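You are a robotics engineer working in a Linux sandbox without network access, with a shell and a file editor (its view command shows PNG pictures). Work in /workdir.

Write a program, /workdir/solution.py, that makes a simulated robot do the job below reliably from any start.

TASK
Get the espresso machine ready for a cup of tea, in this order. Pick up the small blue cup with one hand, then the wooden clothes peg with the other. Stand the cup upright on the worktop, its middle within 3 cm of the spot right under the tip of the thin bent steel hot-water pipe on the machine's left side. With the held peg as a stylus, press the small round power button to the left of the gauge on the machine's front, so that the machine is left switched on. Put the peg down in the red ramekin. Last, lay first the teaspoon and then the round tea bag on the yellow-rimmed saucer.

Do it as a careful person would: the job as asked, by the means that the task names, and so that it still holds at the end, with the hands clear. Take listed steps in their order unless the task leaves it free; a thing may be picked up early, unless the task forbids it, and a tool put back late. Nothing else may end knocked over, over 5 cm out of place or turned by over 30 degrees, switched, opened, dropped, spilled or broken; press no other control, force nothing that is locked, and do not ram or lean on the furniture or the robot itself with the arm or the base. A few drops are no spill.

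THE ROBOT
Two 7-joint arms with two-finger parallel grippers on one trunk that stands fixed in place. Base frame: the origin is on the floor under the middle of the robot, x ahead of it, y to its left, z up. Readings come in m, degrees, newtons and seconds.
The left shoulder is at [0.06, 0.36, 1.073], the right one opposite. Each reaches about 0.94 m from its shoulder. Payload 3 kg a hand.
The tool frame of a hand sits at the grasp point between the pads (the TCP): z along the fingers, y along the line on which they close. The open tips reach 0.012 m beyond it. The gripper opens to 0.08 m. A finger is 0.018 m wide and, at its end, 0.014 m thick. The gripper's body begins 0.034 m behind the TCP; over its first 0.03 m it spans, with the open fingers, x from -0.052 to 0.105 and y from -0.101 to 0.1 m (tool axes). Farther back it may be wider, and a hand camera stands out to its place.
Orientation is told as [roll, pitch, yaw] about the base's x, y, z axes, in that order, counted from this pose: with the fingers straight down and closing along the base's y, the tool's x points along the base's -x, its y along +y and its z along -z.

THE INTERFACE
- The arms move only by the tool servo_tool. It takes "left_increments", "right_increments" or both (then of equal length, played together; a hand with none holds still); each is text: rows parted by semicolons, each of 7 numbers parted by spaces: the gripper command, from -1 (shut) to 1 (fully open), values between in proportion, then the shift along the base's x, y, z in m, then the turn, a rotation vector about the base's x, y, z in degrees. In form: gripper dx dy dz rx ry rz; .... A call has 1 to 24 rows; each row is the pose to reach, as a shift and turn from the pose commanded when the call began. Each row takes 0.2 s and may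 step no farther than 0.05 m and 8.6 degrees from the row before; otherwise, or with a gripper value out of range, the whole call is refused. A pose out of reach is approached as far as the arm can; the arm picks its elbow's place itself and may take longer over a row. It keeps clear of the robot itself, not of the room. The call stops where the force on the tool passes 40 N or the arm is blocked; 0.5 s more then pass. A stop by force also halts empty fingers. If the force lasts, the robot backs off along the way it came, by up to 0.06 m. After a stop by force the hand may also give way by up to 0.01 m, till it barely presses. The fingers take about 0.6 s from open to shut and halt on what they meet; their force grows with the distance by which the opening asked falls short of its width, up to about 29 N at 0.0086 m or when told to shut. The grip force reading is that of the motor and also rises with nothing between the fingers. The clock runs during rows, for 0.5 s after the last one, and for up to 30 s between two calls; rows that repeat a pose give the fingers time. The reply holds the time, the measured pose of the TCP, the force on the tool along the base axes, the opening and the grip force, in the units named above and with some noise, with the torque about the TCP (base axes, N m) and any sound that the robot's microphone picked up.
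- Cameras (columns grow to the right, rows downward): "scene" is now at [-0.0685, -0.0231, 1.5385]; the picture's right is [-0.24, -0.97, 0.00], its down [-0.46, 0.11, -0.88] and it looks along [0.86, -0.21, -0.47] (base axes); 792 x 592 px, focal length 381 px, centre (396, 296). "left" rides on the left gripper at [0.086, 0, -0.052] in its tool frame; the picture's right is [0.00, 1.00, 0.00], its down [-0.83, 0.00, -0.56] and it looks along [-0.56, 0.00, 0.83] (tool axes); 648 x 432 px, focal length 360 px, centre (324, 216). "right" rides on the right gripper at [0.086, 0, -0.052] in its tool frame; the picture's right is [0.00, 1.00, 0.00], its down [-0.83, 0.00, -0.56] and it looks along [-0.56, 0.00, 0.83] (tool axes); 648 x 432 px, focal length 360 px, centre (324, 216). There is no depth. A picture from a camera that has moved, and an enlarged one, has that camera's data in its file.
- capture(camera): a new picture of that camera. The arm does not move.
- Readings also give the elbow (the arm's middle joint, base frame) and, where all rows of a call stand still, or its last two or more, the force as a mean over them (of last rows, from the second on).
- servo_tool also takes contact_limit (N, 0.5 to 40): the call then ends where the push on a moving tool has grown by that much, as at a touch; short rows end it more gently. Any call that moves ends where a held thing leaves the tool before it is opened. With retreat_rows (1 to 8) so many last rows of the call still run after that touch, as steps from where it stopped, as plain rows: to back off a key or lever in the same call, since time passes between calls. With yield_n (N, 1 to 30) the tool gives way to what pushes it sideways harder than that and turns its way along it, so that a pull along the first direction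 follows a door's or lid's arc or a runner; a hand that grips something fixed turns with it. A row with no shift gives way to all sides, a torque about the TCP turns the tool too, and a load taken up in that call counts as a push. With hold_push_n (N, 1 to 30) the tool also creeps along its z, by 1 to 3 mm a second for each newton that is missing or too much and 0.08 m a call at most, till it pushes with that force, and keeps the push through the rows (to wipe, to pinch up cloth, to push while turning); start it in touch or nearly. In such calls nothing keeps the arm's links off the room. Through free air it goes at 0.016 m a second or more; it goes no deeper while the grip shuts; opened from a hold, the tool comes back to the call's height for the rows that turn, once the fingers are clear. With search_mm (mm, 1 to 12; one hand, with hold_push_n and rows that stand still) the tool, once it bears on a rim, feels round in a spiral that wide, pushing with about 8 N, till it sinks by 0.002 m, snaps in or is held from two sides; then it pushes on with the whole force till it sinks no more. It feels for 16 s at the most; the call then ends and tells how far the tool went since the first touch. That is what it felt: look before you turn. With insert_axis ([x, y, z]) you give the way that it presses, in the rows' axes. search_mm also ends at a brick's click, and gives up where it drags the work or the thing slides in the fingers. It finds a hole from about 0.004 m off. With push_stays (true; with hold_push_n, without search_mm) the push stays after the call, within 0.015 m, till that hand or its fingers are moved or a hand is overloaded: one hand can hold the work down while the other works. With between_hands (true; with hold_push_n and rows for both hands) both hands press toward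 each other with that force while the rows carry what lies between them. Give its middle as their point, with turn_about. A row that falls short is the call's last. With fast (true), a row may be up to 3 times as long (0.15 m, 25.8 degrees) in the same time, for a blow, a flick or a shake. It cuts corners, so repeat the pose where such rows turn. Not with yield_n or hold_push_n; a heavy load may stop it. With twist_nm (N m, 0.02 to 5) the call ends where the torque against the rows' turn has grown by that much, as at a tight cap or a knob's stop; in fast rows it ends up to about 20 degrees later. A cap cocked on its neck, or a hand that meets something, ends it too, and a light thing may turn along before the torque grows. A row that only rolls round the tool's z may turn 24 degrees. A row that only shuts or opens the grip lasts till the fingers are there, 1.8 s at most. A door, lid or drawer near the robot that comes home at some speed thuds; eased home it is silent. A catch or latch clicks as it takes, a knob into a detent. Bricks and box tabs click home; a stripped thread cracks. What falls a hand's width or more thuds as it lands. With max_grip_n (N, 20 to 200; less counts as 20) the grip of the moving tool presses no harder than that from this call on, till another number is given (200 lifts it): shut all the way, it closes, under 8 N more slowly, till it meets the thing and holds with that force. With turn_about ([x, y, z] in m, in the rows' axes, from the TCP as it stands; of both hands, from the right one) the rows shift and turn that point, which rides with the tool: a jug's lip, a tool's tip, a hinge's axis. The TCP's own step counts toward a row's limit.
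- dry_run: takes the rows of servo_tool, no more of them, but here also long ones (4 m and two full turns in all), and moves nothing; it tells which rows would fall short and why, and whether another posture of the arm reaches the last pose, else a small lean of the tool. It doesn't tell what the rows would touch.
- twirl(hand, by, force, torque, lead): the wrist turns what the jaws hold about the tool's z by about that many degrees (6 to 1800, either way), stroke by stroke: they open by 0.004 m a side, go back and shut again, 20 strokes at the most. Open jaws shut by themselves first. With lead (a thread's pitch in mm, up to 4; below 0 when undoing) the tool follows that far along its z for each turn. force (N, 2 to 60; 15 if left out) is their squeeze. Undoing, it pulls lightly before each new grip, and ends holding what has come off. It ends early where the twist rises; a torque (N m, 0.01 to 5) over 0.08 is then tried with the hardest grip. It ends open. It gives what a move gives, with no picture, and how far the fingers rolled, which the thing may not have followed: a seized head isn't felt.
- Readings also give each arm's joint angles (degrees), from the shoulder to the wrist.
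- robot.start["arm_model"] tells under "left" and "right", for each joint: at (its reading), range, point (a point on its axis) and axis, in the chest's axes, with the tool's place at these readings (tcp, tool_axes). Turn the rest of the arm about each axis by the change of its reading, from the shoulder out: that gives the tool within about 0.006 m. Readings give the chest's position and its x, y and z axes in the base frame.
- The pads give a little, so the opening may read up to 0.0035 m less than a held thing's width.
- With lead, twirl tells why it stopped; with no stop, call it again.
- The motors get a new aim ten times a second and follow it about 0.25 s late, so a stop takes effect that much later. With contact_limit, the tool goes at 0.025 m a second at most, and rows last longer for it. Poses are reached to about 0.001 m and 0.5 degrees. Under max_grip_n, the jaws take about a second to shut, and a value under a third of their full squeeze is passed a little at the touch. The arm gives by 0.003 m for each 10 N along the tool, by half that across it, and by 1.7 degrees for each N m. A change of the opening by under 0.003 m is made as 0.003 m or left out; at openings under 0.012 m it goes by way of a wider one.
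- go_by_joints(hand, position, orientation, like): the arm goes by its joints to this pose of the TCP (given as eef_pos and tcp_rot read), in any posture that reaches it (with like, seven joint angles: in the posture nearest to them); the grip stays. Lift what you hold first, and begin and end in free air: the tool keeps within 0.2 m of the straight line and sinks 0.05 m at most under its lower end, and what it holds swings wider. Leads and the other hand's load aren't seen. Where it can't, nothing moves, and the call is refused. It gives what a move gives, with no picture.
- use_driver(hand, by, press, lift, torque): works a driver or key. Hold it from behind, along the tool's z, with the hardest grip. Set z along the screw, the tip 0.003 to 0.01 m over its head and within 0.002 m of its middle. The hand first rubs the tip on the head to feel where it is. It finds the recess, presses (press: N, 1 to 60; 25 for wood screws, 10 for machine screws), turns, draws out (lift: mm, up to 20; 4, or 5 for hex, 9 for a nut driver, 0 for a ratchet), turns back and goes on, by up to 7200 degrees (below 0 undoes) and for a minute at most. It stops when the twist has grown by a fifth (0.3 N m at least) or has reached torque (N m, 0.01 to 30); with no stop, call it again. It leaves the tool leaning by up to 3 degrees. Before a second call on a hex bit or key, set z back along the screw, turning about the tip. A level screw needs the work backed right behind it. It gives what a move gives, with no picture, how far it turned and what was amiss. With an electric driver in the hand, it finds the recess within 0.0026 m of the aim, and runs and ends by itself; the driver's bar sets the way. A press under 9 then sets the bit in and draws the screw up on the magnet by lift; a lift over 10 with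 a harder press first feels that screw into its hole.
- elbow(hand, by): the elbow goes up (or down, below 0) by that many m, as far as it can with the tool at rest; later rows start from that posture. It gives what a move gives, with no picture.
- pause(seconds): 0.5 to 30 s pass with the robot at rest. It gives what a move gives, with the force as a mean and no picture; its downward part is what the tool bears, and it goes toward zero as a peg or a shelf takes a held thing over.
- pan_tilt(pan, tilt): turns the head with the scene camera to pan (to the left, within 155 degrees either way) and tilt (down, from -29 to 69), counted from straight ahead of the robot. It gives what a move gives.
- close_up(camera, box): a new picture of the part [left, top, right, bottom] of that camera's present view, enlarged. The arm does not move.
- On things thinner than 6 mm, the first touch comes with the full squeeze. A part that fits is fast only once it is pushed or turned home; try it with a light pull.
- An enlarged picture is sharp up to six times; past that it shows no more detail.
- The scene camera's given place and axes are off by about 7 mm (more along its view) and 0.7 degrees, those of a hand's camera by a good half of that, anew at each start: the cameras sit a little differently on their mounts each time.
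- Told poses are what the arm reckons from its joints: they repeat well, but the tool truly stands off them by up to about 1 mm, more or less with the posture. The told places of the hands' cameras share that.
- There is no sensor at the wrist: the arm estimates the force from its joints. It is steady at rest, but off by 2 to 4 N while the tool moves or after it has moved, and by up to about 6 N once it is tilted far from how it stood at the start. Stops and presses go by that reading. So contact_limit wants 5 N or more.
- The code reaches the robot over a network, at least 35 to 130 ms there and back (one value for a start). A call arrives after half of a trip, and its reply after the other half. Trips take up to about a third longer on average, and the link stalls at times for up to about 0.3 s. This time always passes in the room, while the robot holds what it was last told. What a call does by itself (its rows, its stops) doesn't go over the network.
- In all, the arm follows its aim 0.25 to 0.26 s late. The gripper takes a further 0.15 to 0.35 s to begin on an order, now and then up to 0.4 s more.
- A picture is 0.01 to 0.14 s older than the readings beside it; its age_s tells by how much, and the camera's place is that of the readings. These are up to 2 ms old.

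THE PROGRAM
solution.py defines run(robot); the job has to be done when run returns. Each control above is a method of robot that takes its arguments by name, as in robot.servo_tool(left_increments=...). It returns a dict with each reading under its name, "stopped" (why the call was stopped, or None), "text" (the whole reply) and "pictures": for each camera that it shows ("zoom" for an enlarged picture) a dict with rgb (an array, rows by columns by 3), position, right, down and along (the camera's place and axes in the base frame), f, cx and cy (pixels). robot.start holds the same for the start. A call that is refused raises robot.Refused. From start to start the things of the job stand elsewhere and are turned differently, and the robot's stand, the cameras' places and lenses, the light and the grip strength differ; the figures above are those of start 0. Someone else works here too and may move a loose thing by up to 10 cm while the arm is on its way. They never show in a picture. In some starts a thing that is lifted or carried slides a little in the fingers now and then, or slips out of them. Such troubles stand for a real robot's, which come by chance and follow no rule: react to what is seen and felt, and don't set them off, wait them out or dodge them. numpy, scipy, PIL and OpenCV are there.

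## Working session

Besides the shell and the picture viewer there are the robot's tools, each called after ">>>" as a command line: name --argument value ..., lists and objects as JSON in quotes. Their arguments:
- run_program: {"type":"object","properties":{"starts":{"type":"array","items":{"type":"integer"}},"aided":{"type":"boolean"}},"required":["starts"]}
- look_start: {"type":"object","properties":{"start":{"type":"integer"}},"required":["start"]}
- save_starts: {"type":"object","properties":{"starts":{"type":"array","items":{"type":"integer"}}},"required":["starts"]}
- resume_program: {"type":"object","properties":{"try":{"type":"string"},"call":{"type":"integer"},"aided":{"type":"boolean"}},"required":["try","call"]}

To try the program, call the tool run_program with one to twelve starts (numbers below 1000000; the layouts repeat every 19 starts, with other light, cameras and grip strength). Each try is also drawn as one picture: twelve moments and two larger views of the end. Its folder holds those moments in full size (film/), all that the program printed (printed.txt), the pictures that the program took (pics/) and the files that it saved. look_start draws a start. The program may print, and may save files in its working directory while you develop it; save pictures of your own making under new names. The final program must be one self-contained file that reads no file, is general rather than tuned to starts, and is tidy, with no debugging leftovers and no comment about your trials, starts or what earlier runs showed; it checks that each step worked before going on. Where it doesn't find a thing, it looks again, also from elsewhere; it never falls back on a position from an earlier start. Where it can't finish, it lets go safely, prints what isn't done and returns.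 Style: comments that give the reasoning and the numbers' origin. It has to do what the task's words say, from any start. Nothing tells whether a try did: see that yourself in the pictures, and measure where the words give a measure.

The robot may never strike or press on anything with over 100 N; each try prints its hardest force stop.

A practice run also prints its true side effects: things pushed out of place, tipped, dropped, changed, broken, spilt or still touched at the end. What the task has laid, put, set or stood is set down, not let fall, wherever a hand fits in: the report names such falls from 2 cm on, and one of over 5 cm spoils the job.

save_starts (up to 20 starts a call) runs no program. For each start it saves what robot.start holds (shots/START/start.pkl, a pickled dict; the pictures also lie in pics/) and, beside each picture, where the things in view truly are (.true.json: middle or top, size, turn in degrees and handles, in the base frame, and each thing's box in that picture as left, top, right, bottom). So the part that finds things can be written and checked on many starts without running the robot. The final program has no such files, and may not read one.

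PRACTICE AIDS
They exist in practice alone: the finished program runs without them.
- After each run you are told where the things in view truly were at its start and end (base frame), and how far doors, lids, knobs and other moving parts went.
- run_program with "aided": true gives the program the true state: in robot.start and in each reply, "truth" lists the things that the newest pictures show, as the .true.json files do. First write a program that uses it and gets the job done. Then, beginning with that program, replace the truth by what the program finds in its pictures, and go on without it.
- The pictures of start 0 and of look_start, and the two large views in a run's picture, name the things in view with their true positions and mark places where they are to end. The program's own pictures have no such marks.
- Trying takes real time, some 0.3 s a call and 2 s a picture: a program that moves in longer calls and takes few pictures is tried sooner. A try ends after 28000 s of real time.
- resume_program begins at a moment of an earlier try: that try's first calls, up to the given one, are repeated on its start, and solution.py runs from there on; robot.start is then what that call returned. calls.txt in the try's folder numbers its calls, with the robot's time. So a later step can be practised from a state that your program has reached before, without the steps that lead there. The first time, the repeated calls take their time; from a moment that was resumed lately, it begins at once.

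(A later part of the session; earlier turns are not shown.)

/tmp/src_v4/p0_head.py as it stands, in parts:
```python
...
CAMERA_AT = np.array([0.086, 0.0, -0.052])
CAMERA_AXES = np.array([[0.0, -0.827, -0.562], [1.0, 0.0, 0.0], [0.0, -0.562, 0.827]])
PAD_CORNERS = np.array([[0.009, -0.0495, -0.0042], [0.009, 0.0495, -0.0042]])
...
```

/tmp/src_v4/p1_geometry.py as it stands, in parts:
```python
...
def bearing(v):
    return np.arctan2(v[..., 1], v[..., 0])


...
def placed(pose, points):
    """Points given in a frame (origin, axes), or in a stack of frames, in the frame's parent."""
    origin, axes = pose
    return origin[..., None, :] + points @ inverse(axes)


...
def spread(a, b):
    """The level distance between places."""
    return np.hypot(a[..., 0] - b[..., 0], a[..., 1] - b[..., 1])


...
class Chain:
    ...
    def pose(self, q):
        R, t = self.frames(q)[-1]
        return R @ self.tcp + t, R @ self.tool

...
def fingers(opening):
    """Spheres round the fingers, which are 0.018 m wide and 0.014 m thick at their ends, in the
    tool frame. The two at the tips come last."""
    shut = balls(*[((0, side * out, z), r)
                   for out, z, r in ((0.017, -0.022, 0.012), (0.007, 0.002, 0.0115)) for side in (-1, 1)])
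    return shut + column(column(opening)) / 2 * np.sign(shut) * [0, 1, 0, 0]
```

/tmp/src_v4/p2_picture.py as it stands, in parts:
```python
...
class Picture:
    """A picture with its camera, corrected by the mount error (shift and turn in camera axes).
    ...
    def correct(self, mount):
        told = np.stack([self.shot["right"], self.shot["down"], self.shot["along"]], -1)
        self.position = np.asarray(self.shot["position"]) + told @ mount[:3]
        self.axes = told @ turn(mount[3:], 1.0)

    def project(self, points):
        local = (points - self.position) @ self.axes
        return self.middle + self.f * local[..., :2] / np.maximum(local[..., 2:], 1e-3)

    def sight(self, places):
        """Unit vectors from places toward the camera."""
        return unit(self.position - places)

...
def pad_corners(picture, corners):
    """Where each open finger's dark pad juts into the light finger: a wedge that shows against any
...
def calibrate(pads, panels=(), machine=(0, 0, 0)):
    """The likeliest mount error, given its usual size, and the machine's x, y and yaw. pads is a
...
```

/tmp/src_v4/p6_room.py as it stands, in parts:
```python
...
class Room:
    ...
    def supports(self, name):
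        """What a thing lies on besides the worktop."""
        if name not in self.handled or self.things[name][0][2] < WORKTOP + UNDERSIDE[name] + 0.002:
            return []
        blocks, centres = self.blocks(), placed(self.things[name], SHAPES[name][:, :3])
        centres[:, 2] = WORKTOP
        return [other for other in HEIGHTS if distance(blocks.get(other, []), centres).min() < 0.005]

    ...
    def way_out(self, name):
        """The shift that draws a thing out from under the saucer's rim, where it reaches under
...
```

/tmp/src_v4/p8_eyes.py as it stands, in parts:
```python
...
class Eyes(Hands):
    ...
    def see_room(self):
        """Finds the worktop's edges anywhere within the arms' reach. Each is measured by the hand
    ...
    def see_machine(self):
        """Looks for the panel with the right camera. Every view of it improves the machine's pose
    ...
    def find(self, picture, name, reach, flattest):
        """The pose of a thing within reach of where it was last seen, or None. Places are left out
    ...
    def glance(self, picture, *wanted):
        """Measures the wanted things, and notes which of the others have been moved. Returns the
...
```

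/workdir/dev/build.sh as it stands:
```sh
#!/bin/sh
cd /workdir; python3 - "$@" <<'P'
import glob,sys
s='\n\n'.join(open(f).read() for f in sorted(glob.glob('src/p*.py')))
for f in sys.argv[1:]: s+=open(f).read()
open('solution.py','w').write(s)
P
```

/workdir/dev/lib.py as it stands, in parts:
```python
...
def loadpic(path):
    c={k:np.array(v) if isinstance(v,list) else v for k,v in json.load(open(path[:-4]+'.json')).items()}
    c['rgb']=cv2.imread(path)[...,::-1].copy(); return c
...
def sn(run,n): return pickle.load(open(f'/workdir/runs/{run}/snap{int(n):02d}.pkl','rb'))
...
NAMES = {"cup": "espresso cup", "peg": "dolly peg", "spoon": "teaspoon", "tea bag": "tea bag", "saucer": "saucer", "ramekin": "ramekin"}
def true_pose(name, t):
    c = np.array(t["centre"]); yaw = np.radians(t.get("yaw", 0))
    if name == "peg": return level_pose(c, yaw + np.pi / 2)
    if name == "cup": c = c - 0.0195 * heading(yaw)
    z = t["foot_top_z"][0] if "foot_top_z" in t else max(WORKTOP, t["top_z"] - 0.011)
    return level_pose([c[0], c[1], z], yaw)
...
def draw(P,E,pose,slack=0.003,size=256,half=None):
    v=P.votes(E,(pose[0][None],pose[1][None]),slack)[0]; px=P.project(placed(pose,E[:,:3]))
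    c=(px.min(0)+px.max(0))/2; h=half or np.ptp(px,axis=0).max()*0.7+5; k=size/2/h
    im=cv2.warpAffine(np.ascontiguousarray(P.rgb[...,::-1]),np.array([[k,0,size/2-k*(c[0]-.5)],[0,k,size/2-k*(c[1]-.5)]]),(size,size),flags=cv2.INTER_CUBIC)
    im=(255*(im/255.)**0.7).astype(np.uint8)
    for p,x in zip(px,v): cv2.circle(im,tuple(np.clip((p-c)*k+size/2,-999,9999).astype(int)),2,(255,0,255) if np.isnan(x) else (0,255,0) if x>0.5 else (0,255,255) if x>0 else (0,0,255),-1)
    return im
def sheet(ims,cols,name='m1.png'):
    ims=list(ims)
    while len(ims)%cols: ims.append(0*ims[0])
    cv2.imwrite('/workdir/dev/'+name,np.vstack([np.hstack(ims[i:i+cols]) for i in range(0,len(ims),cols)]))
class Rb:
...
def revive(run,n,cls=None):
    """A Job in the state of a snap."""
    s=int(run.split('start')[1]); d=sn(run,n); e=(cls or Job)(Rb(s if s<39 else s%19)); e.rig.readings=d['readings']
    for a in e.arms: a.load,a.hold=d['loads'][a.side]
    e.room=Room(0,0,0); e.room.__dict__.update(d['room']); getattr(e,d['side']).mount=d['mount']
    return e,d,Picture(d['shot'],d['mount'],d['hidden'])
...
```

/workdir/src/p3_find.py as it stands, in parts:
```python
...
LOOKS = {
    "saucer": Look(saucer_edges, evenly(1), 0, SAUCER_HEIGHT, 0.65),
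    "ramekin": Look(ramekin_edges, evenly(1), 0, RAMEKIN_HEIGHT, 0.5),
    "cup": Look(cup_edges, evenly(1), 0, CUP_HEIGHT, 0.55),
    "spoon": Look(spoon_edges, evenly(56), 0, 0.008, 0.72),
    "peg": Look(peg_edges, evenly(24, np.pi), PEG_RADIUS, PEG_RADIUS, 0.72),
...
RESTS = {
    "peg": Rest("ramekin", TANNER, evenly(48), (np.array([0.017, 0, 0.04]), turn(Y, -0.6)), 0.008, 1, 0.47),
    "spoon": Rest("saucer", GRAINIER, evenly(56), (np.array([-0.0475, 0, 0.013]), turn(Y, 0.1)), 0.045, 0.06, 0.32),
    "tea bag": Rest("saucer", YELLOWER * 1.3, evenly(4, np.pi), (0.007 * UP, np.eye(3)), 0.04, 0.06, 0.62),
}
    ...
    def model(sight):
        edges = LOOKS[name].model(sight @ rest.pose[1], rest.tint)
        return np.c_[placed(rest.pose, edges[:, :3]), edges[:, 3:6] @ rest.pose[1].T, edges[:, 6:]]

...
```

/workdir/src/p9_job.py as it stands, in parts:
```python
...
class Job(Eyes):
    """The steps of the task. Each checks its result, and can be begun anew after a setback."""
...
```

View /workdir/dev/m1.png

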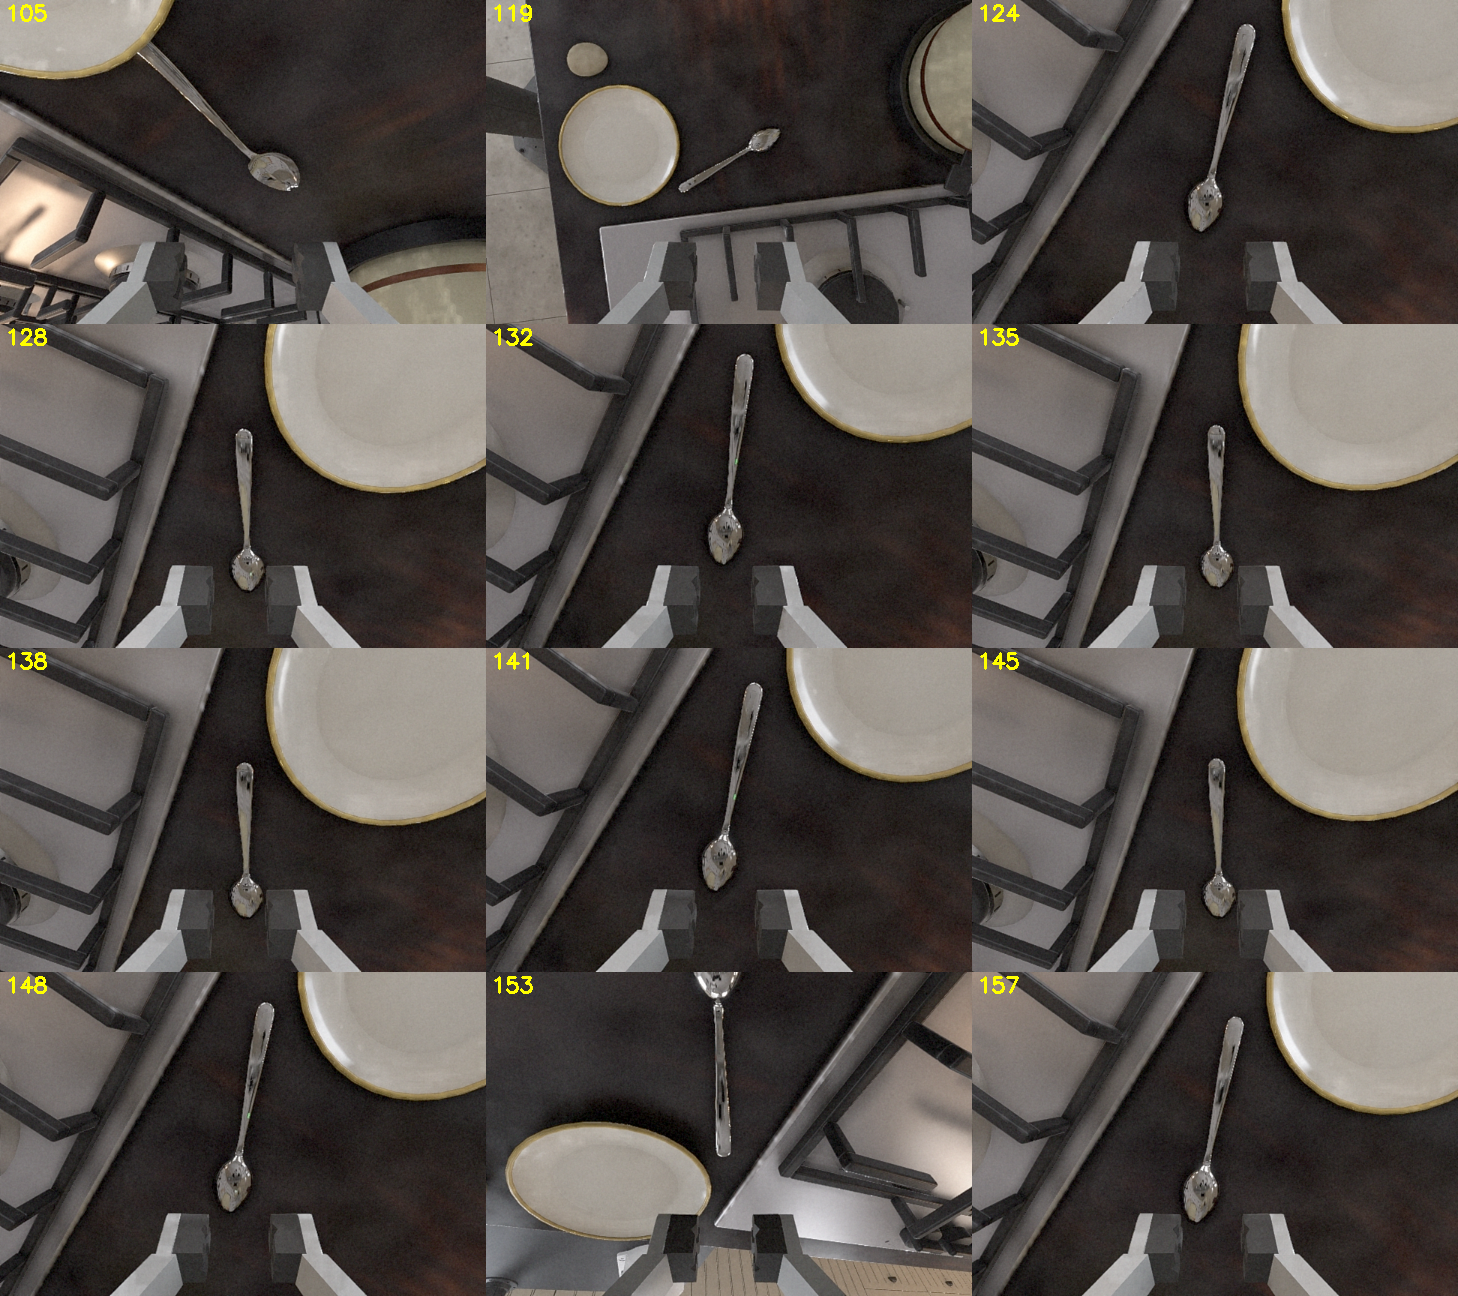

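```bash
cd /workdir; cp solution.py /tmp/final_v1.py; sh dev/build.sh dev/stub.py
```

```text
(no output)
```

>>> run_program --starts '[77,71,73]' --aided true

```text
start 77: the program ran to its end; ended at 182 s after 104 calls; force stops 0; side effects: none; picture: runs/015_start77/film.png
truly, at the start (base frame, m): espresso cup middle [0.699, -0.11, 0.949], turned 0.0 degrees; dolly peg middle [0.6, 0.149, 0.926], turned 0.0 degrees; hot water spout spot top [0.777, 0.066, 0.92], turned 0.0 degrees; espresso power button middle [0.824, -0.02, 1.203], slid to -0.0 (shut 0.0, open 0.003); ramekin middle [0.57, 0.02, 0.943], turned 0.0 degrees; teaspoon middle [0.72, -0.24, 0.927], turned 0.0 degrees; saucer middle [0.59, -0.23, 0.929], turned 0.0 degrees; tea bag middle [0.56, -0.12, 0.925]
truly, at the end (base frame, m): espresso cup middle [0.779, 0.072, 0.949], turned 38.0 degrees; dolly peg middle [0.584, 0.016, 0.958], turned 67.0 degrees; hot water spout spot top [0.777, 0.066, 0.92], turned 0.0 degrees; espresso power button middle [0.824, -0.02, 1.203], slid to -0.0 (shut 0.0, open 0.003); ramekin middle [0.57, 0.02, 0.943], turned 0.0 degrees; teaspoon middle [0.564, -0.237, 0.94], turned 46.0 degrees; saucer middle [0.59, -0.23, 0.929], turned 0.0 degrees; tea bag middle [0.61, -0.256, 0.933]; fridge door middle [0.511, 0.574, 1.486], turned to 0.0 degrees (shut 0.0, open 100.0)
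truly, parts that move: espresso power button slides from 0 (shut) to 3 (open) mm: -0 at the start, -0 to 3 on the way, -0 at the end; fridge door turns from 0 (shut) to 100 (open) degrees: 0 at the start, 0 to 0 on the way, 0 at the end; brew button slides from 0 (shut) to 3 (open) mm: -0 at the start, -0 to -0 on the way, -0 at the end; hot water dial turns from 0 (shut) to 90 (open) degrees: 0 at the start, 0 to 0 on the way, 0 at the end; group head clamp slides from 0 (shut) to 9 (open) mm: 0 at the start, 0 to 0 on the way, 0 at the end; kettle lid turns from 0 (shut) to 82 (open) degrees: -0 at the start, -0 to -0 on the way, -0 at the end; kettle switch turns from 0 (shut) to 14 (open) degrees: 0 at the start, 0 to 0 on the way, 0 at the end; cutlery top drawer slides from 0 (shut) to 420 (open) mm: 0 at the start, 0 to 0 on the way, 0 at the end
stopped 57 stopped in row 3 (left hand): the force on the tool changed by as much as was asked; the commanded pose now lies on the
All done.
cpu 24

start 71: the program ran to its end; ended at 202 s after 115 calls; force stops 0; side effects: none; picture: runs/015_start71/film.png
truly, at the start (base frame, m): espresso cup middle [0.71, -0.056, 0.949], turned 0.0 degrees; dolly peg middle [0.724, 0.131, 0.926], turned -47.0 degrees; hot water spout spot top [0.827, 0.116, 0.92], turned 0.0 degrees; espresso power button middle [0.874, 0.03, 1.203], slid to -0.0 (shut 0.0, open 0.003); ramekin middle [0.617, 0.212, 0.943], turned 82.0 degrees; teaspoon middle [0.764, -0.152, 0.927], turned 35.0 degrees; saucer middle [0.597, -0.205, 0.929], turned 9.0 degrees; tea bag middle [0.61, -0.07, 0.925]
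truly, at the end (base frame, m): espresso cup middle [0.828, 0.122, 0.949], turned 23.0 degrees; dolly peg middle [0.607, 0.199, 0.959], turned -33.0 degrees; hot water spout spot top [0.827, 0.116, 0.92], turned 0.0 degrees; espresso power button middle [0.874, 0.03, 1.203], slid to -0.0 (shut 0.0, open 0.003); ramekin middle [0.617, 0.212, 0.943], turned 82.0 degrees; teaspoon middle [0.622, -0.197, 0.94], turned 155.0 degrees; saucer middle [0.597, -0.205, 0.929], turned 9.0 degrees; tea bag middle [0.592, -0.228, 0.933]
truly, parts that move: espresso power button slides from 0 (shut) to 3 (open) mm: -0 at the start, -0 to 2.3 on the way, -0 at the end; hot water dial turns from 0 (shut) to 90 (open) degrees: 0 at the start, 0 to 0 on the way, 0 at the end; group head clamp slides from 0 (shut) to 9 (open) mm: 0 at the start, 0 to 0 on the way, 0 at the end; kettle lid turns from 0 (shut) to 82 (open) degrees: -0 at the start, -0 to -0 on the way, -0 at the end; brew button slides from 0 (shut) to 3 (open) mm: -0 at the start, -0 to -0 on the way, -0 at the end; kettle switch turns from 0 (shut) to 14 (open) degrees: 0 at the start, 0 to 0 on the way, 0 at the end; cutlery top drawer slides from 0 (shut) to 420 (open) mm: 0 at the start, 0 to 0 on the way, 0 at the end; far hob knob turns from 0 (shut) to 160 (open) degrees: 0 at the start, 0 to 0 on the way, 0 at the end
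stopped 35 stopped in row 1 (right hand): the force on the tool changed by as much as was asked; the commanded pose now lies on th
TRUE hold off peg tool mm [ 0.9 -0.4  4.8] 35 open 0.0132
TRUE hold off peg tool mm [-0.4  0.3  6.9] 46 open 0.0132
stopped 65 stopped in row 3 (left hand): the force on the tool changed by as much as was asked; the commanded pose now lies on the
All done.
cpu 26

start 73: the program ran to its end; ended at 203 s after 111 calls; force stops 0; side effects: none; picture: runs/015_start73/film.png
truly, at the start (base frame, m): espresso cup middle [0.727, -0.153, 0.949], turned 0.0 degrees; dolly peg middle [0.64, 0.119, 0.926], turned 44.0 degrees; hot water spout spot top [0.777, 0.066, 0.92], turned 0.0 degrees; espresso power button middle [0.824, -0.02, 1.203], slid to -0.0 (shut 0.0, open 0.003); ramekin middle [0.651, -0.042, 0.943], turned -33.0 degrees; teaspoon middle [0.766, -0.287, 0.927], turned 177.0 degrees; saucer middle [0.59, -0.23, 0.929], turned 0.0 degrees; tea bag middle [0.56, -0.12, 0.925]
truly, at the end (base frame, m): espresso cup middle [0.776, 0.07, 0.949], turned 44.0 degrees; dolly peg middle [0.652, -0.06, 0.96], turned -2.0 degrees; espresso power button middle [0.824, -0.02, 1.203], slid to -0.0 (shut 0.0, open 0.003); ramekin middle [0.651, -0.042, 0.943], turned -33.0 degrees; teaspoon middle [0.599, -0.254, 0.94], turned 157.0 degrees; saucer middle [0.59, -0.23, 0.929], turned 0.0 degrees; tea bag middle [0.601, -0.212, 0.933]; fridge door middle [0.511, 0.574, 1.486], turned to 0.0 degrees (shut 0.0, open 100.0)
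truly, parts that move: espresso power button slides from 0 (shut) to 3 (open) mm: -0 at the start, -0 to 1.7 on the way, -0 at the end; fridge door turns from 0 (shut) to 100 (open) degrees: 0 at the start, 0 to 0 on the way, 0 at the end; brew button slides from 0 (shut) to 3 (open) mm: -0 at the start, -0 to -0 on the way, -0 at the end; hot water dial turns from 0 (shut) to 90 (open) degrees: 0 at the start, 0 to 0 on the way, 0 at the end; group head clamp slides from 0 (shut) to 9 (open) mm: 0 at the start, 0 to 0 on the way, 0 at the end; kettle lid turns from 0 (shut) to 82 (open) degrees: -0 at the start, -0 to -0 on the way, -0 at the end; kettle switch turns from 0 (shut) to 14 (open) degrees: 0 at the start, 0 to 0 on the way, 0 at the end; cutlery top drawer slides from 0 (shut) to 420 (open) mm: 0 at the start, 0 to 0 on the way, 0 at the end
All done.
cpu 26
```

```bash
cd /workdir; cat runs/014_start77/pics/124_right.json; echo; cat > dev/r77.py <<'P'
exec(open('/workdir/dev/lib.py').read())
def offline(run):
    s=int(run.split('start')[1]); e=Job(Rb(s%19))
    # mounts from this run's own first pictures
    for a in e.arms:
        shot=loadpic(f'/workdir/runs/{run}/pics/000_{a.side}.png'); tool=tool_of(shot)
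        c=placed(tool,PAD_CORNERS); px,ql=pad_corners(Picture(shot,np.zeros(6)),c); e.pads[a]=(shot,c,px); a.mount=calibrate(e.pads[a])[0]
    e.first_pictures=[Picture(e.pads[a][0],a.mount) for a in e.arms]
    e.see_room(); return e
def tool_of(shot):
    told=np.stack([shot["right"],shot["down"],shot["along"]],-1); R=Rotation.from_matrix(told@CAMERA_AXES.T).as_matrix()
    return shot["position"]-R@CAMERA_AT,R
def pic(run,n,e,side='right',opening=0.03):
    shot=loadpic(f'/workdir/runs/{run}/pics/{n:03d}_{side}.png'); own=fingers(opening)
    return Picture(shot,getattr(e,side).mount,np.c_[placed(tool_of(shot),own[:,:3]),own[:,3]])
def machine(e,run,ns):
    for n in ns:
        e.view=lambda arm: pic(run,n,e,opening=0.08); e.see_machine()
if __name__=='__main__':
    run='014_start77'; e=offline(run); machine(e,run,[5,9]); R=e.room
    print(R.front,R.wall,R.hob,R.machine[0])
    e.first_pictures[1].correct(e.right.mount); e.glance(e.first_pictures[1])
    e.glance(pic(run,105,e),'spoon'); print({k:v[0] for k,v in R.things.items()})
    del R.things['spoon']; R.handled.add('spoon')
    for n in [119,124,128,132,135,138,141,145,148,153,157]:
        s=e.glance(pic(run,n,e),'spoon'); p=R.things.get('spoon')
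        print(n,s,p and (p[0],np.degrees(bearing(p[1][:,0])).round(1),p[1][2,0].round(3)),R.things['saucer'][0],R.supports('spoon'),R.way_out('spoon'))
P
python3 dev/r77.py
```

```text
{"position": [0.6706, -0.2762, 1.0889], "right": [-0.5907, 0.8003, -0.103], "down": [0.7426, 0.5892, 0.3187], "along": [0.3157, 0.1117, -0.9422], "f": 360.1, "cx": 324.0, "cy": 216.0, "age_s": 0.027}
0.4970000000000001 0.229 -0.31999999999999984 [ 0.8583 -0.0485  1.203 ]
{'saucer': array([ 0.5897, -0.2297,  0.92  ]), 'ramekin': array([0.5706, 0.0194, 0.92  ]), 'cup': array([ 0.6804, -0.1103,  0.92  ]), 'spoon': array([ 0.7228, -0.2389,  0.92  ]), 'peg': array([0.6019, 0.1491, 0.9265]), 'tea bag': array([ 0.5597, -0.1194,  0.92  ])}
119 {'tea bag', 'spoon', 'saucer'} (array([ 0.7096, -0.2606,  0.92  ]), np.float64(22.7), np.float64(0.0)) [ 0.5897 -0.2297  0.92  ] [] [ 0.0012 -0.0011  0.    ]
124 {'spoon'} (array([ 0.6804, -0.2741,  0.92  ]), np.float64(-157.0), np.float64(0.0)) [ 0.5897 -0.2297  0.92  ] [] [ 0.0082 -0.0102  0.    ]
128 {'spoon'} (array([ 0.669 , -0.2797,  0.92  ]), np.float64(-156.4), np.float64(0.0)) [ 0.5897 -0.2297  0.92  ] [] [ 0.0067 -0.0125  0.    ]
132 {'spoon'} (array([ 0.6815, -0.2737,  0.92  ]), np.float64(-156.6), np.float64(0.0)) [ 0.5897 -0.2297  0.92  ] [] [ 0.0079 -0.0096  0.    ]
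135 {'spoon'} (array([ 0.6694, -0.2796,  0.92  ]), np.float64(-156.4), np.float64(0.0)) [ 0.5897 -0.2297  0.92  ] [] [ 0.0067 -0.0124  0.    ]
138 {'spoon', 'saucer'} (array([ 0.6816, -0.2747,  0.92  ]), np.float64(-155.7), np.float64(0.0)) [ 0.5897 -0.2297  0.92  ] [] [ 0.0068 -0.0085  0.    ]
141 {'spoon'} (array([ 0.6821, -0.2736,  0.92  ]), np.float64(-156.8), np.float64(0.0)) [ 0.5897 -0.2297  0.92  ] [] [ 0.0079 -0.0094  0.    ]
145 {'saucer'} (array([ 0.6821, -0.2736,  0.92  ]), np.float64(-156.8), np.float64(0.0)) [ 0.5897 -0.2297  0.92  ] [] [ 0.0079 -0.0094  0.    ]
148 {'spoon'} (array([ 0.6813, -0.2739,  0.92  ]), np.float64(-156.8), np.float64(0.0)) [ 0.5897 -0.2297  0.92  ] [] [ 0.0079 -0.0097  0.    ]
153 {'spoon', 'saucer'} (array([ 0.6813, -0.2742,  0.92  ]), np.float64(-156.4), np.float64(0.0)) [ 0.5897 -0.2297  0.92  ] [] [ 0.0075 -0.0093  0.    ]
157 {'spoon'} (array([ 0.6836, -0.273 ,  0.92  ]), np.float64(-156.4), np.float64(0.0)) [ 0.5897 -0.2297  0.92  ] [] [ 0.0075 -0.0086  0.    ]
```

```bash
cd /workdir; ls -t dev/*.py | head -30 | tr '\n' ' '; ls runs/014_start71/pics/*.png runs/014_start73/pics/*.png | xargs -n1 basename | tr '\n' ' '; cat > dev/tile.py <<'P'
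import cv2,numpy as np,sys,glob
run=sys.argv[1]; fs=sorted(glob.glob(f'/workdir/runs/{run}/pics/*.png')); a,b=int(sys.argv[2]),int(sys.argv[3]); fs=[f for f in fs if a<=int(f.split('/')[-1][:3])<=b]
cols=4 if len(fs)>9 else 3; w,h=(372,248) if cols==4 else (486,324)
ims=[cv2.putText(cv2.resize((255*(cv2.imread(f)/255.)**0.7).astype(np.uint8),(w,h),interpolation=cv2.INTER_AREA),f.split('/')[-1][:-4],(5,20),0,0.6,(0,255,255),2) for f in fs]
while len(ims)%cols: ims.append(0*ims[0])
cv2.imwrite('/workdir/dev/'+(sys.argv[4] if len(sys.argv)>4 else 'm1.png'),np.vstack([np.hstack(ims[i:i+cols]) for i in range(0,len(ims),cols)]))
P
python3 dev/tile.py 014_start71 95 300; python3 dev/tile.py 014_start73 20 95 m2.png
```

```text
dev/r77.py dev/stub.py dev/t35.py dev/t38.py dev/t37.py dev/t36.py dev/t34.py dev/fake.py dev/t33.py dev/t32.py dev/t31.py dev/t30.py dev/t29.py dev/t28.py dev/t27.py dev/lib.py dev/ed.py dev/t24.py dev/t26.py dev/t25.py dev/t23.py dev/t22.py dev/t21.py dev/t20.py dev/t19.py dev/t18.py dev/t17.py dev/t16.py dev/t15.py dev/t14.py 000_left.png 000_right.png 000_scene.png 004_right.png 006_right.png 012_right.png 028_left.png 057_right.png 071_right.png 075_right.png 082_right.png 092_right.png 100_right.png 104_right.png 109_right.png 118_right.png 124_right.png 128_right.png 138_right.png 141_left.png 143_right.png 146_left.png 148_right.png 150_left.png 152_right.png 158_right.png 159_right.png 160_right.png 167_right.png 168_right.png 179_right.png 000_left.png 000_right.png 000_scene.png 005_right.png 009_right.png 013_right.png 029_left.png 040_left.png 043_left.png 045_left.png 048_left.png 050_left.png 053_left.png 077_right.png 090_right.png 100_right.png 107_right.png 115_right.png 119_right.png 122_right.png 131_right.png 138_right.png 143_right.png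 151_right.png 156_right.png 160_right.png 167_right.png 173_right.png 174_right.png 175_right.png 177_right.png 178_right.png 
```

View /workdir/dev/m1.png

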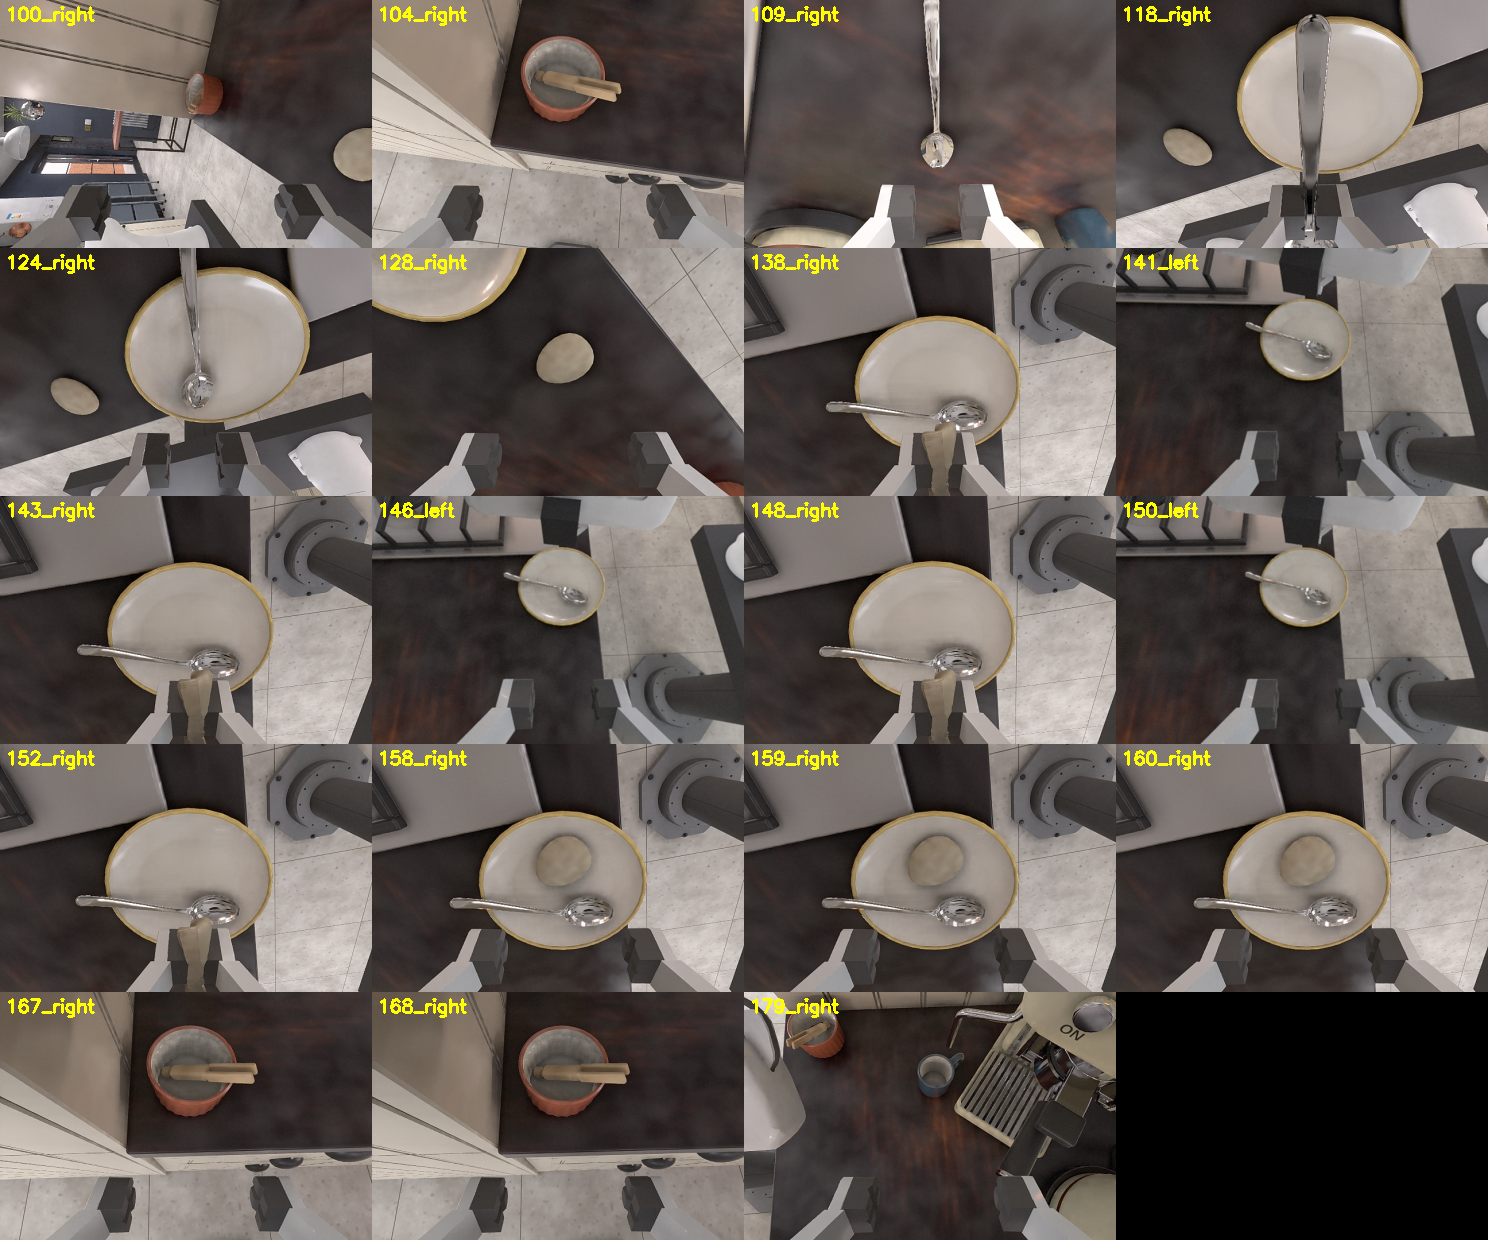

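View /workdir/dev/m2.png

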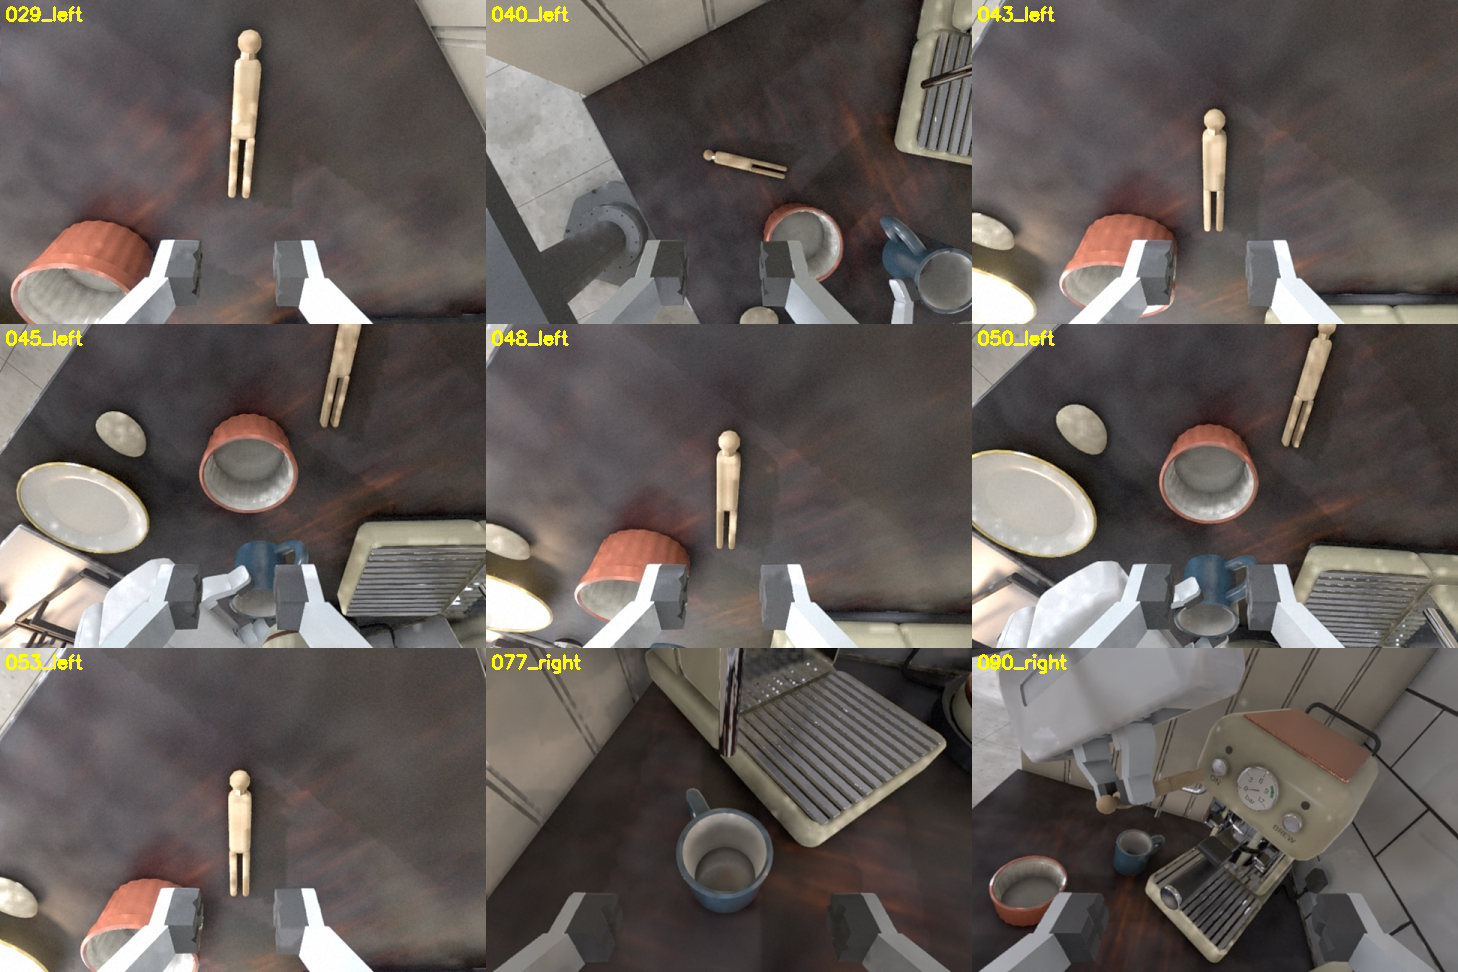

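```bash
cd /workdir; for f in t35 t36 t38; do echo "## $f"; cat dev/$f.py; done; ls runs; nproc; ls runs/*/snap*.pkl | wc -l
```

```text
## t35
# in-place checks: true and false scores over all snaps
from lib import *
import lib,io,contextlib
def cases(pattern):
    for run in sorted(glob.glob('/workdir/runs/'+pattern)):
        run=run.split('/')[-1]
        for f in sorted(glob.glob(f'/workdir/runs/{run}/snap*.pkl')):
            n=int(f[-6:-4]); d=sn(run,n)
            if not d.get('room') or not d['truth'] or 'loads' not in d: continue
            e,d,P=revive(run,n); r=e.room
            for name,rest in [x for x in RESTS.items() if x[0]=="peg"]:
                h=d['truth'].get(rest.holder); t=d['truth'].get(NAMES[name])
                if not h or rest.holder not in r.things or name in (e.left.load,e.right.load): continue
                c=r.things[rest.holder][0]
                if not (np.abs(P.project(c[None])[0]-[324,216])<[280,190]).all() or P.sight(c)[2]<0.5 or np.linalg.norm(P.position-c)>0.5: continue
                on=bool(t) and spread(np.array(t['centre']),c)<0.05
                yield run,n,name,on,P,r,c,t,d['tag']
def parts(P,name,pose):
    E=LOOKS[name].model(P.sight(pose[0])@pose[1],RESTS[name].tint); v=P.votes(E,(pose[0][None],pose[1][None]),0.002)[0]; return v
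if __name__=='__main__':
  out=[]
  for run,n,name,on,P,r,c,t,tag in cases(sys.argv[1]):
    rest=RESTS[name]; lib.RESTS[name]=rest._replace(least=0.0); o=io.StringIO()
    with contextlib.redirect_stdout(o): pose=spot_resting(P,name,c)
    lib.RESTS[name]=rest; sc=float(o.getvalue().split()[-2])
    v=parts(P,name,pose) if pose else np.zeros(39)
    out.append((run,n,name,on,tag,sc,np.nan_to_num(v[22:]).mean(),np.nan_to_num(v[:22]).mean(),pose and t and spread(pose[0],np.array(t['centre']))))
  pickle.dump(out,open('/tmp/t35_'+sys.argv[1][:3]+'.pkl','wb'))
## t36
from t35 import *
import lib
C=[c for p in('011_*','012_*') for c in cases(p) if c[2]!='peg']
pickle.dump([(run,n,name,on,Picture(P.shot,np.zeros(6)).shot,P.position,P.axes,P.hidden,r.__dict__,c,t,tag) for run,n,name,on,P,r,c,t,tag in C],open('/tmp/c36.pkl','wb'))
def diffs(P,E,pose,slack):
    out=[]
    for k in range(4):
        F=E.copy(); F[:,7:]=np.eye(4)[k]*0.01; out.append(np.arctanh(P.votes(F,(pose[0][None],pose[1][None]),slack)[0])*100)
    return np.array(out).T
import io,contextlib
R={}
for run,n,name,on,P,r,c,t,tag in C:
    if not on or tag!='rests': continue
    with contextlib.redirect_stdout(io.StringIO()): pose=spot_resting(P,name,c)
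    if not pose or spread(pose[0],np.array(t['centre']))>0.012: continue
    E=LOOKS[name].model(UP); pts=placed(pose,E[:,:3]); rad=spread(pts,c)
    for slack in (0.002,0.004,0.006):
        D=diffs(P,E,pose,slack); F=np.c_[D[:,:3].mean(1),D[:,:2].mean(1)-D[:,2],D[:,3]]
        for part,m in ((('bowl',np.arange(39)>=22),('handle on',(np.arange(39)<22)&(rad<0.06)),('handle off',(np.arange(39)<22)&(rad>0.076))) if name=='spoon' else (('bag',rad<0.06),)):
            R.setdefault((part,slack),[]).append(F[m])
for k,v in sorted(R.items()):
    v=np.concatenate(v); print(k,len(v),*[f'{n} {np.nanpercentile(v[:,i],[10,50,90]).round(2)}' for i,n in enumerate(('light','yellow','grain'))])
## t38
from lib import *
ims=[]
want=[('011_start46',14),('011_start46',18),('011_start49',18),('012_start52',21),('012_start52',22),('012_start55',23)]
for run,n,name,on,shot,pos,axes,hidden,rd,c,t,tag in pickle.load(open('/tmp/c36.pkl','rb')):
    if name!='spoon' or (run,n) not in want: continue
    P=Picture(shot,np.zeros(6),hidden); P.position,P.axes=pos,axes
    pose=spot_resting(P,name,c); ims.append(draw(P,spoon_edges(UP,GRAINIER),pose,0.002,330))
sheet(ims,3)
002_start0
003_start0
004_start0
005_start6
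007_start0
008_start16
008_start17
008_start2
008_start22
008_start28
008_start4
009_start1
010_start1
010_start3
010_start5
011_start39
011_start45
011_start46
011_start47
011_start49
011_start50
012_start50
012_start51
012_start52
012_start53
012_start55
012_start56
013_start57
013_start58
013_start59
013_start60
013_start61
013_start62
013_start63
013_start64
013_start65
013_start66
013_start67
013_start68
014_start69
014_start70
014_start71
014_start72
014_start73
014_start74
014_start75
014_start76
014_start77
014_start78
014_start79
014_start80
015_start71
015_start73
015_start77
2
948
```

```bash
cd /workdir; cat > dev/reg.py <<'P'
# regression of find(): reg.py tag part/parts names modes
from lib import *
import lib
def cases():
    for run in sorted(x.split('/')[-1] for p in ('011','012','013','015','016','017') for x in glob.glob(f'/workdir/runs/{p}_*')):
        for f in sorted(glob.glob(f'/workdir/runs/{run}/snap*.pkl')): yield run,int(f[-6:-4])
def true_of(name,t,room):
    p=true_pose(name,t); return p
def one(run,n,names,modes):
    d=sn(run,n)
    if not d.get('room') or not d['truth'] or 'loads' not in d or d['room']['machine'] is None or d['side']=='scene': return
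    e,d,P=revive(run,n); r=e.room; r.__dict__.setdefault('handled',set()); T=d['truth']; held=(e.left.load,e.right.load)
    for name in ('saucer','ramekin','cup'):
        t=T.get(NAMES[name])
        if t and name not in held and (name not in r.things or spread(r.things[name][0],true_pose(name,t)[0])>0.008): r.things[name]=true_pose(name,t)
    for name in names:
        t=T.get(NAMES[name])
        if not t or name in held: continue
        tp=true_pose(name,t); px=P.project(tp[0][None])[0]
        if not (np.abs(px-[324,216])<[324,216]).all() or np.linalg.norm(P.position-tp[0])>0.6 or P.sight(tp[0])[2]<0.3: continue
        on=name in RESTS and t['centre'][2]>0.9305
        for mode in modes:
            if mode=='handled' and name not in RESTS or mode=='plain' and on: continue
            r.handled={name} if mode=='handled' else set(); r.last_seen[name]=tp[0]
            t0=time.process_time(); pose=e.find(P,name,0.12,0.0)
            err=None
            if pose is not None:
                err=spread(pose[0],tp[0])
                if name=='spoon' and pose[1][:,0]@tp[1][:,0]<0.9: err+=0.1
            yield (run,n,name,mode),dict(on=on,err=err,tag=d['tag'],pose=pose,dt=time.process_time()-t0,score=SC[0])
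SC=[0]
_spot=lib.spot_thing
if __name__=='__main__':
    tag,part,names,modes=sys.argv[1],int(sys.argv[2]),sys.argv[3].replace('bag','tea bag').split(','),sys.argv[4].split(',')
    out={}
    for i,(run,n) in enumerate(cases()):
        if i%2==part: out.update(one(run,n,names,modes))
    pickle.dump(out,open(f'/tmp/reg_{tag}_{part}.pkl','wb'))
P
cat > dev/regsum.py <<'P'
import pickle,sys,collections
def load(tag): return {**pickle.load(open(f'/tmp/reg_{tag}_0.pkl','rb')),**pickle.load(open(f'/tmp/reg_{tag}_1.pkl','rb'))}
def kind(v): return 'miss' if v['err'] is None else 'ok' if v['err']<0.006 else 'off' if v['err']<0.013 else 'WRONG'
if __name__=='__main__':
  for tag in sys.argv[1:]:
    R=load(tag); C=collections.defaultdict(collections.Counter); T=collections.defaultdict(float)
    for k,v in R.items(): C[k[2],k[3],'on' if v['on'] else ''][kind(v)]+=1; T[k[2],k[3],'on' if v['on'] else '']+=v['dt']
    print('##',tag)
    for k in sorted(C): print(k,[(x,C[k][x]) for x in('ok','off','miss','WRONG')],'%.2fs'%(T[k]/sum(C[k].values())))
P
cat > dev/reg.sh <<'P'
#!/bin/sh
cd /workdir/dev; export OMP_NUM_THREADS=1 OPENBLAS_NUM_THREADS=1; python3 reg.py $1 0 $2 $3 & (sleep 1; python3 reg.py $1 1 $2 $3); wait; python3 regsum.py $1
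P
time sh dev/reg.sh base saucer,ramekin,cup,spoon,peg,bag plain,handled
```

```text
## base
('cup', 'plain', '') [('ok', 163), ('off', 6), ('miss', 37), ('WRONG', 0)] 0.07s
('peg', 'handled', '') [('ok', 38), ('off', 4), ('miss', 0), ('WRONG', 1)] 2.30s
('peg', 'handled', 'on') [('ok', 82), ('off', 16), ('miss', 23), ('WRONG', 12)] 0.43s
('peg', 'plain', '') [('ok', 38), ('off', 4), ('miss', 0), ('WRONG', 1)] 0.35s
('ramekin', 'plain', '') [('ok', 221), ('off', 0), ('miss', 34), ('WRONG', 0)] 0.09s
('saucer', 'plain', '') [('ok', 200), ('off', 0), ('miss', 30), ('WRONG', 0)] 0.11s
('spoon', 'handled', '') [('ok', 61), ('off', 3), ('miss', 4), ('WRONG', 2)] 4.79s
('spoon', 'handled', 'on') [('ok', 124), ('off', 14), ('miss', 10), ('WRONG', 15)] 0.71s
('spoon', 'plain', '') [('ok', 64), ('off', 2), ('miss', 4), ('WRONG', 0)] 0.62s
('tea bag', 'handled', '') [('ok', 130), ('off', 0), ('miss', 11), ('WRONG', 0)] 0.35s
('tea bag', 'handled', 'on') [('ok', 81), ('off', 0), ('miss', 0), ('WRONG', 0)] 0.04s
('tea bag', 'plain', '') [('ok', 130), ('off', 0), ('miss', 11), ('WRONG', 0)] 0.06s
real	7m11.890s
user	13m34.004s
sys	0m2.999s
```

```bash
cd /workdir; cat > dev/regshow.py <<'P'
from lib import *
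from regsum import load,kind
tag,names,mode,kinds=sys.argv[1],sys.argv[2].replace('bag','tea bag').split(','),sys.argv[3],sys.argv[4].split(',')
R=load(tag); ims=[]
for k,v in sorted(R.items()):
    if k[2] in names and k[3]==mode and kind(v) in kinds and (len(sys.argv)<6 or v['tag'] in sys.argv[5].split(',')):
        e,d,P=revive(k[0],k[1]); tp=true_pose(k[2],d['truth'][NAMES[k[2]]]); pose=v['pose'] or tp
        E=LOOKS[k[2]].model(P.sight(pose[0])@pose[1]); h=P.f*0.1/np.linalg.norm(P.position-tp[0])
        im=draw(P,E,pose,0.002,190,h); cv2.putText(im,f"{k[0][1:3]}/{k[0].split('start')[1]}/{k[1]} {v['tag'][:7]}",(2,12),0,0.42,(255,255,0),1)
        cv2.putText(im,kind(v)+(' %.0f'%(1000*v['err']) if v['err'] else ''),(2,185),0,0.42,(255,255,0),1); ims.append(im)
print(len(ims)); sheet(ims[:40],8)
P
cd dev; python3 regshow.py base peg,spoon handled WRONG; cp m1.png m2.png;  python3 regshow.py base saucer plain miss
```

```text
30
30
```

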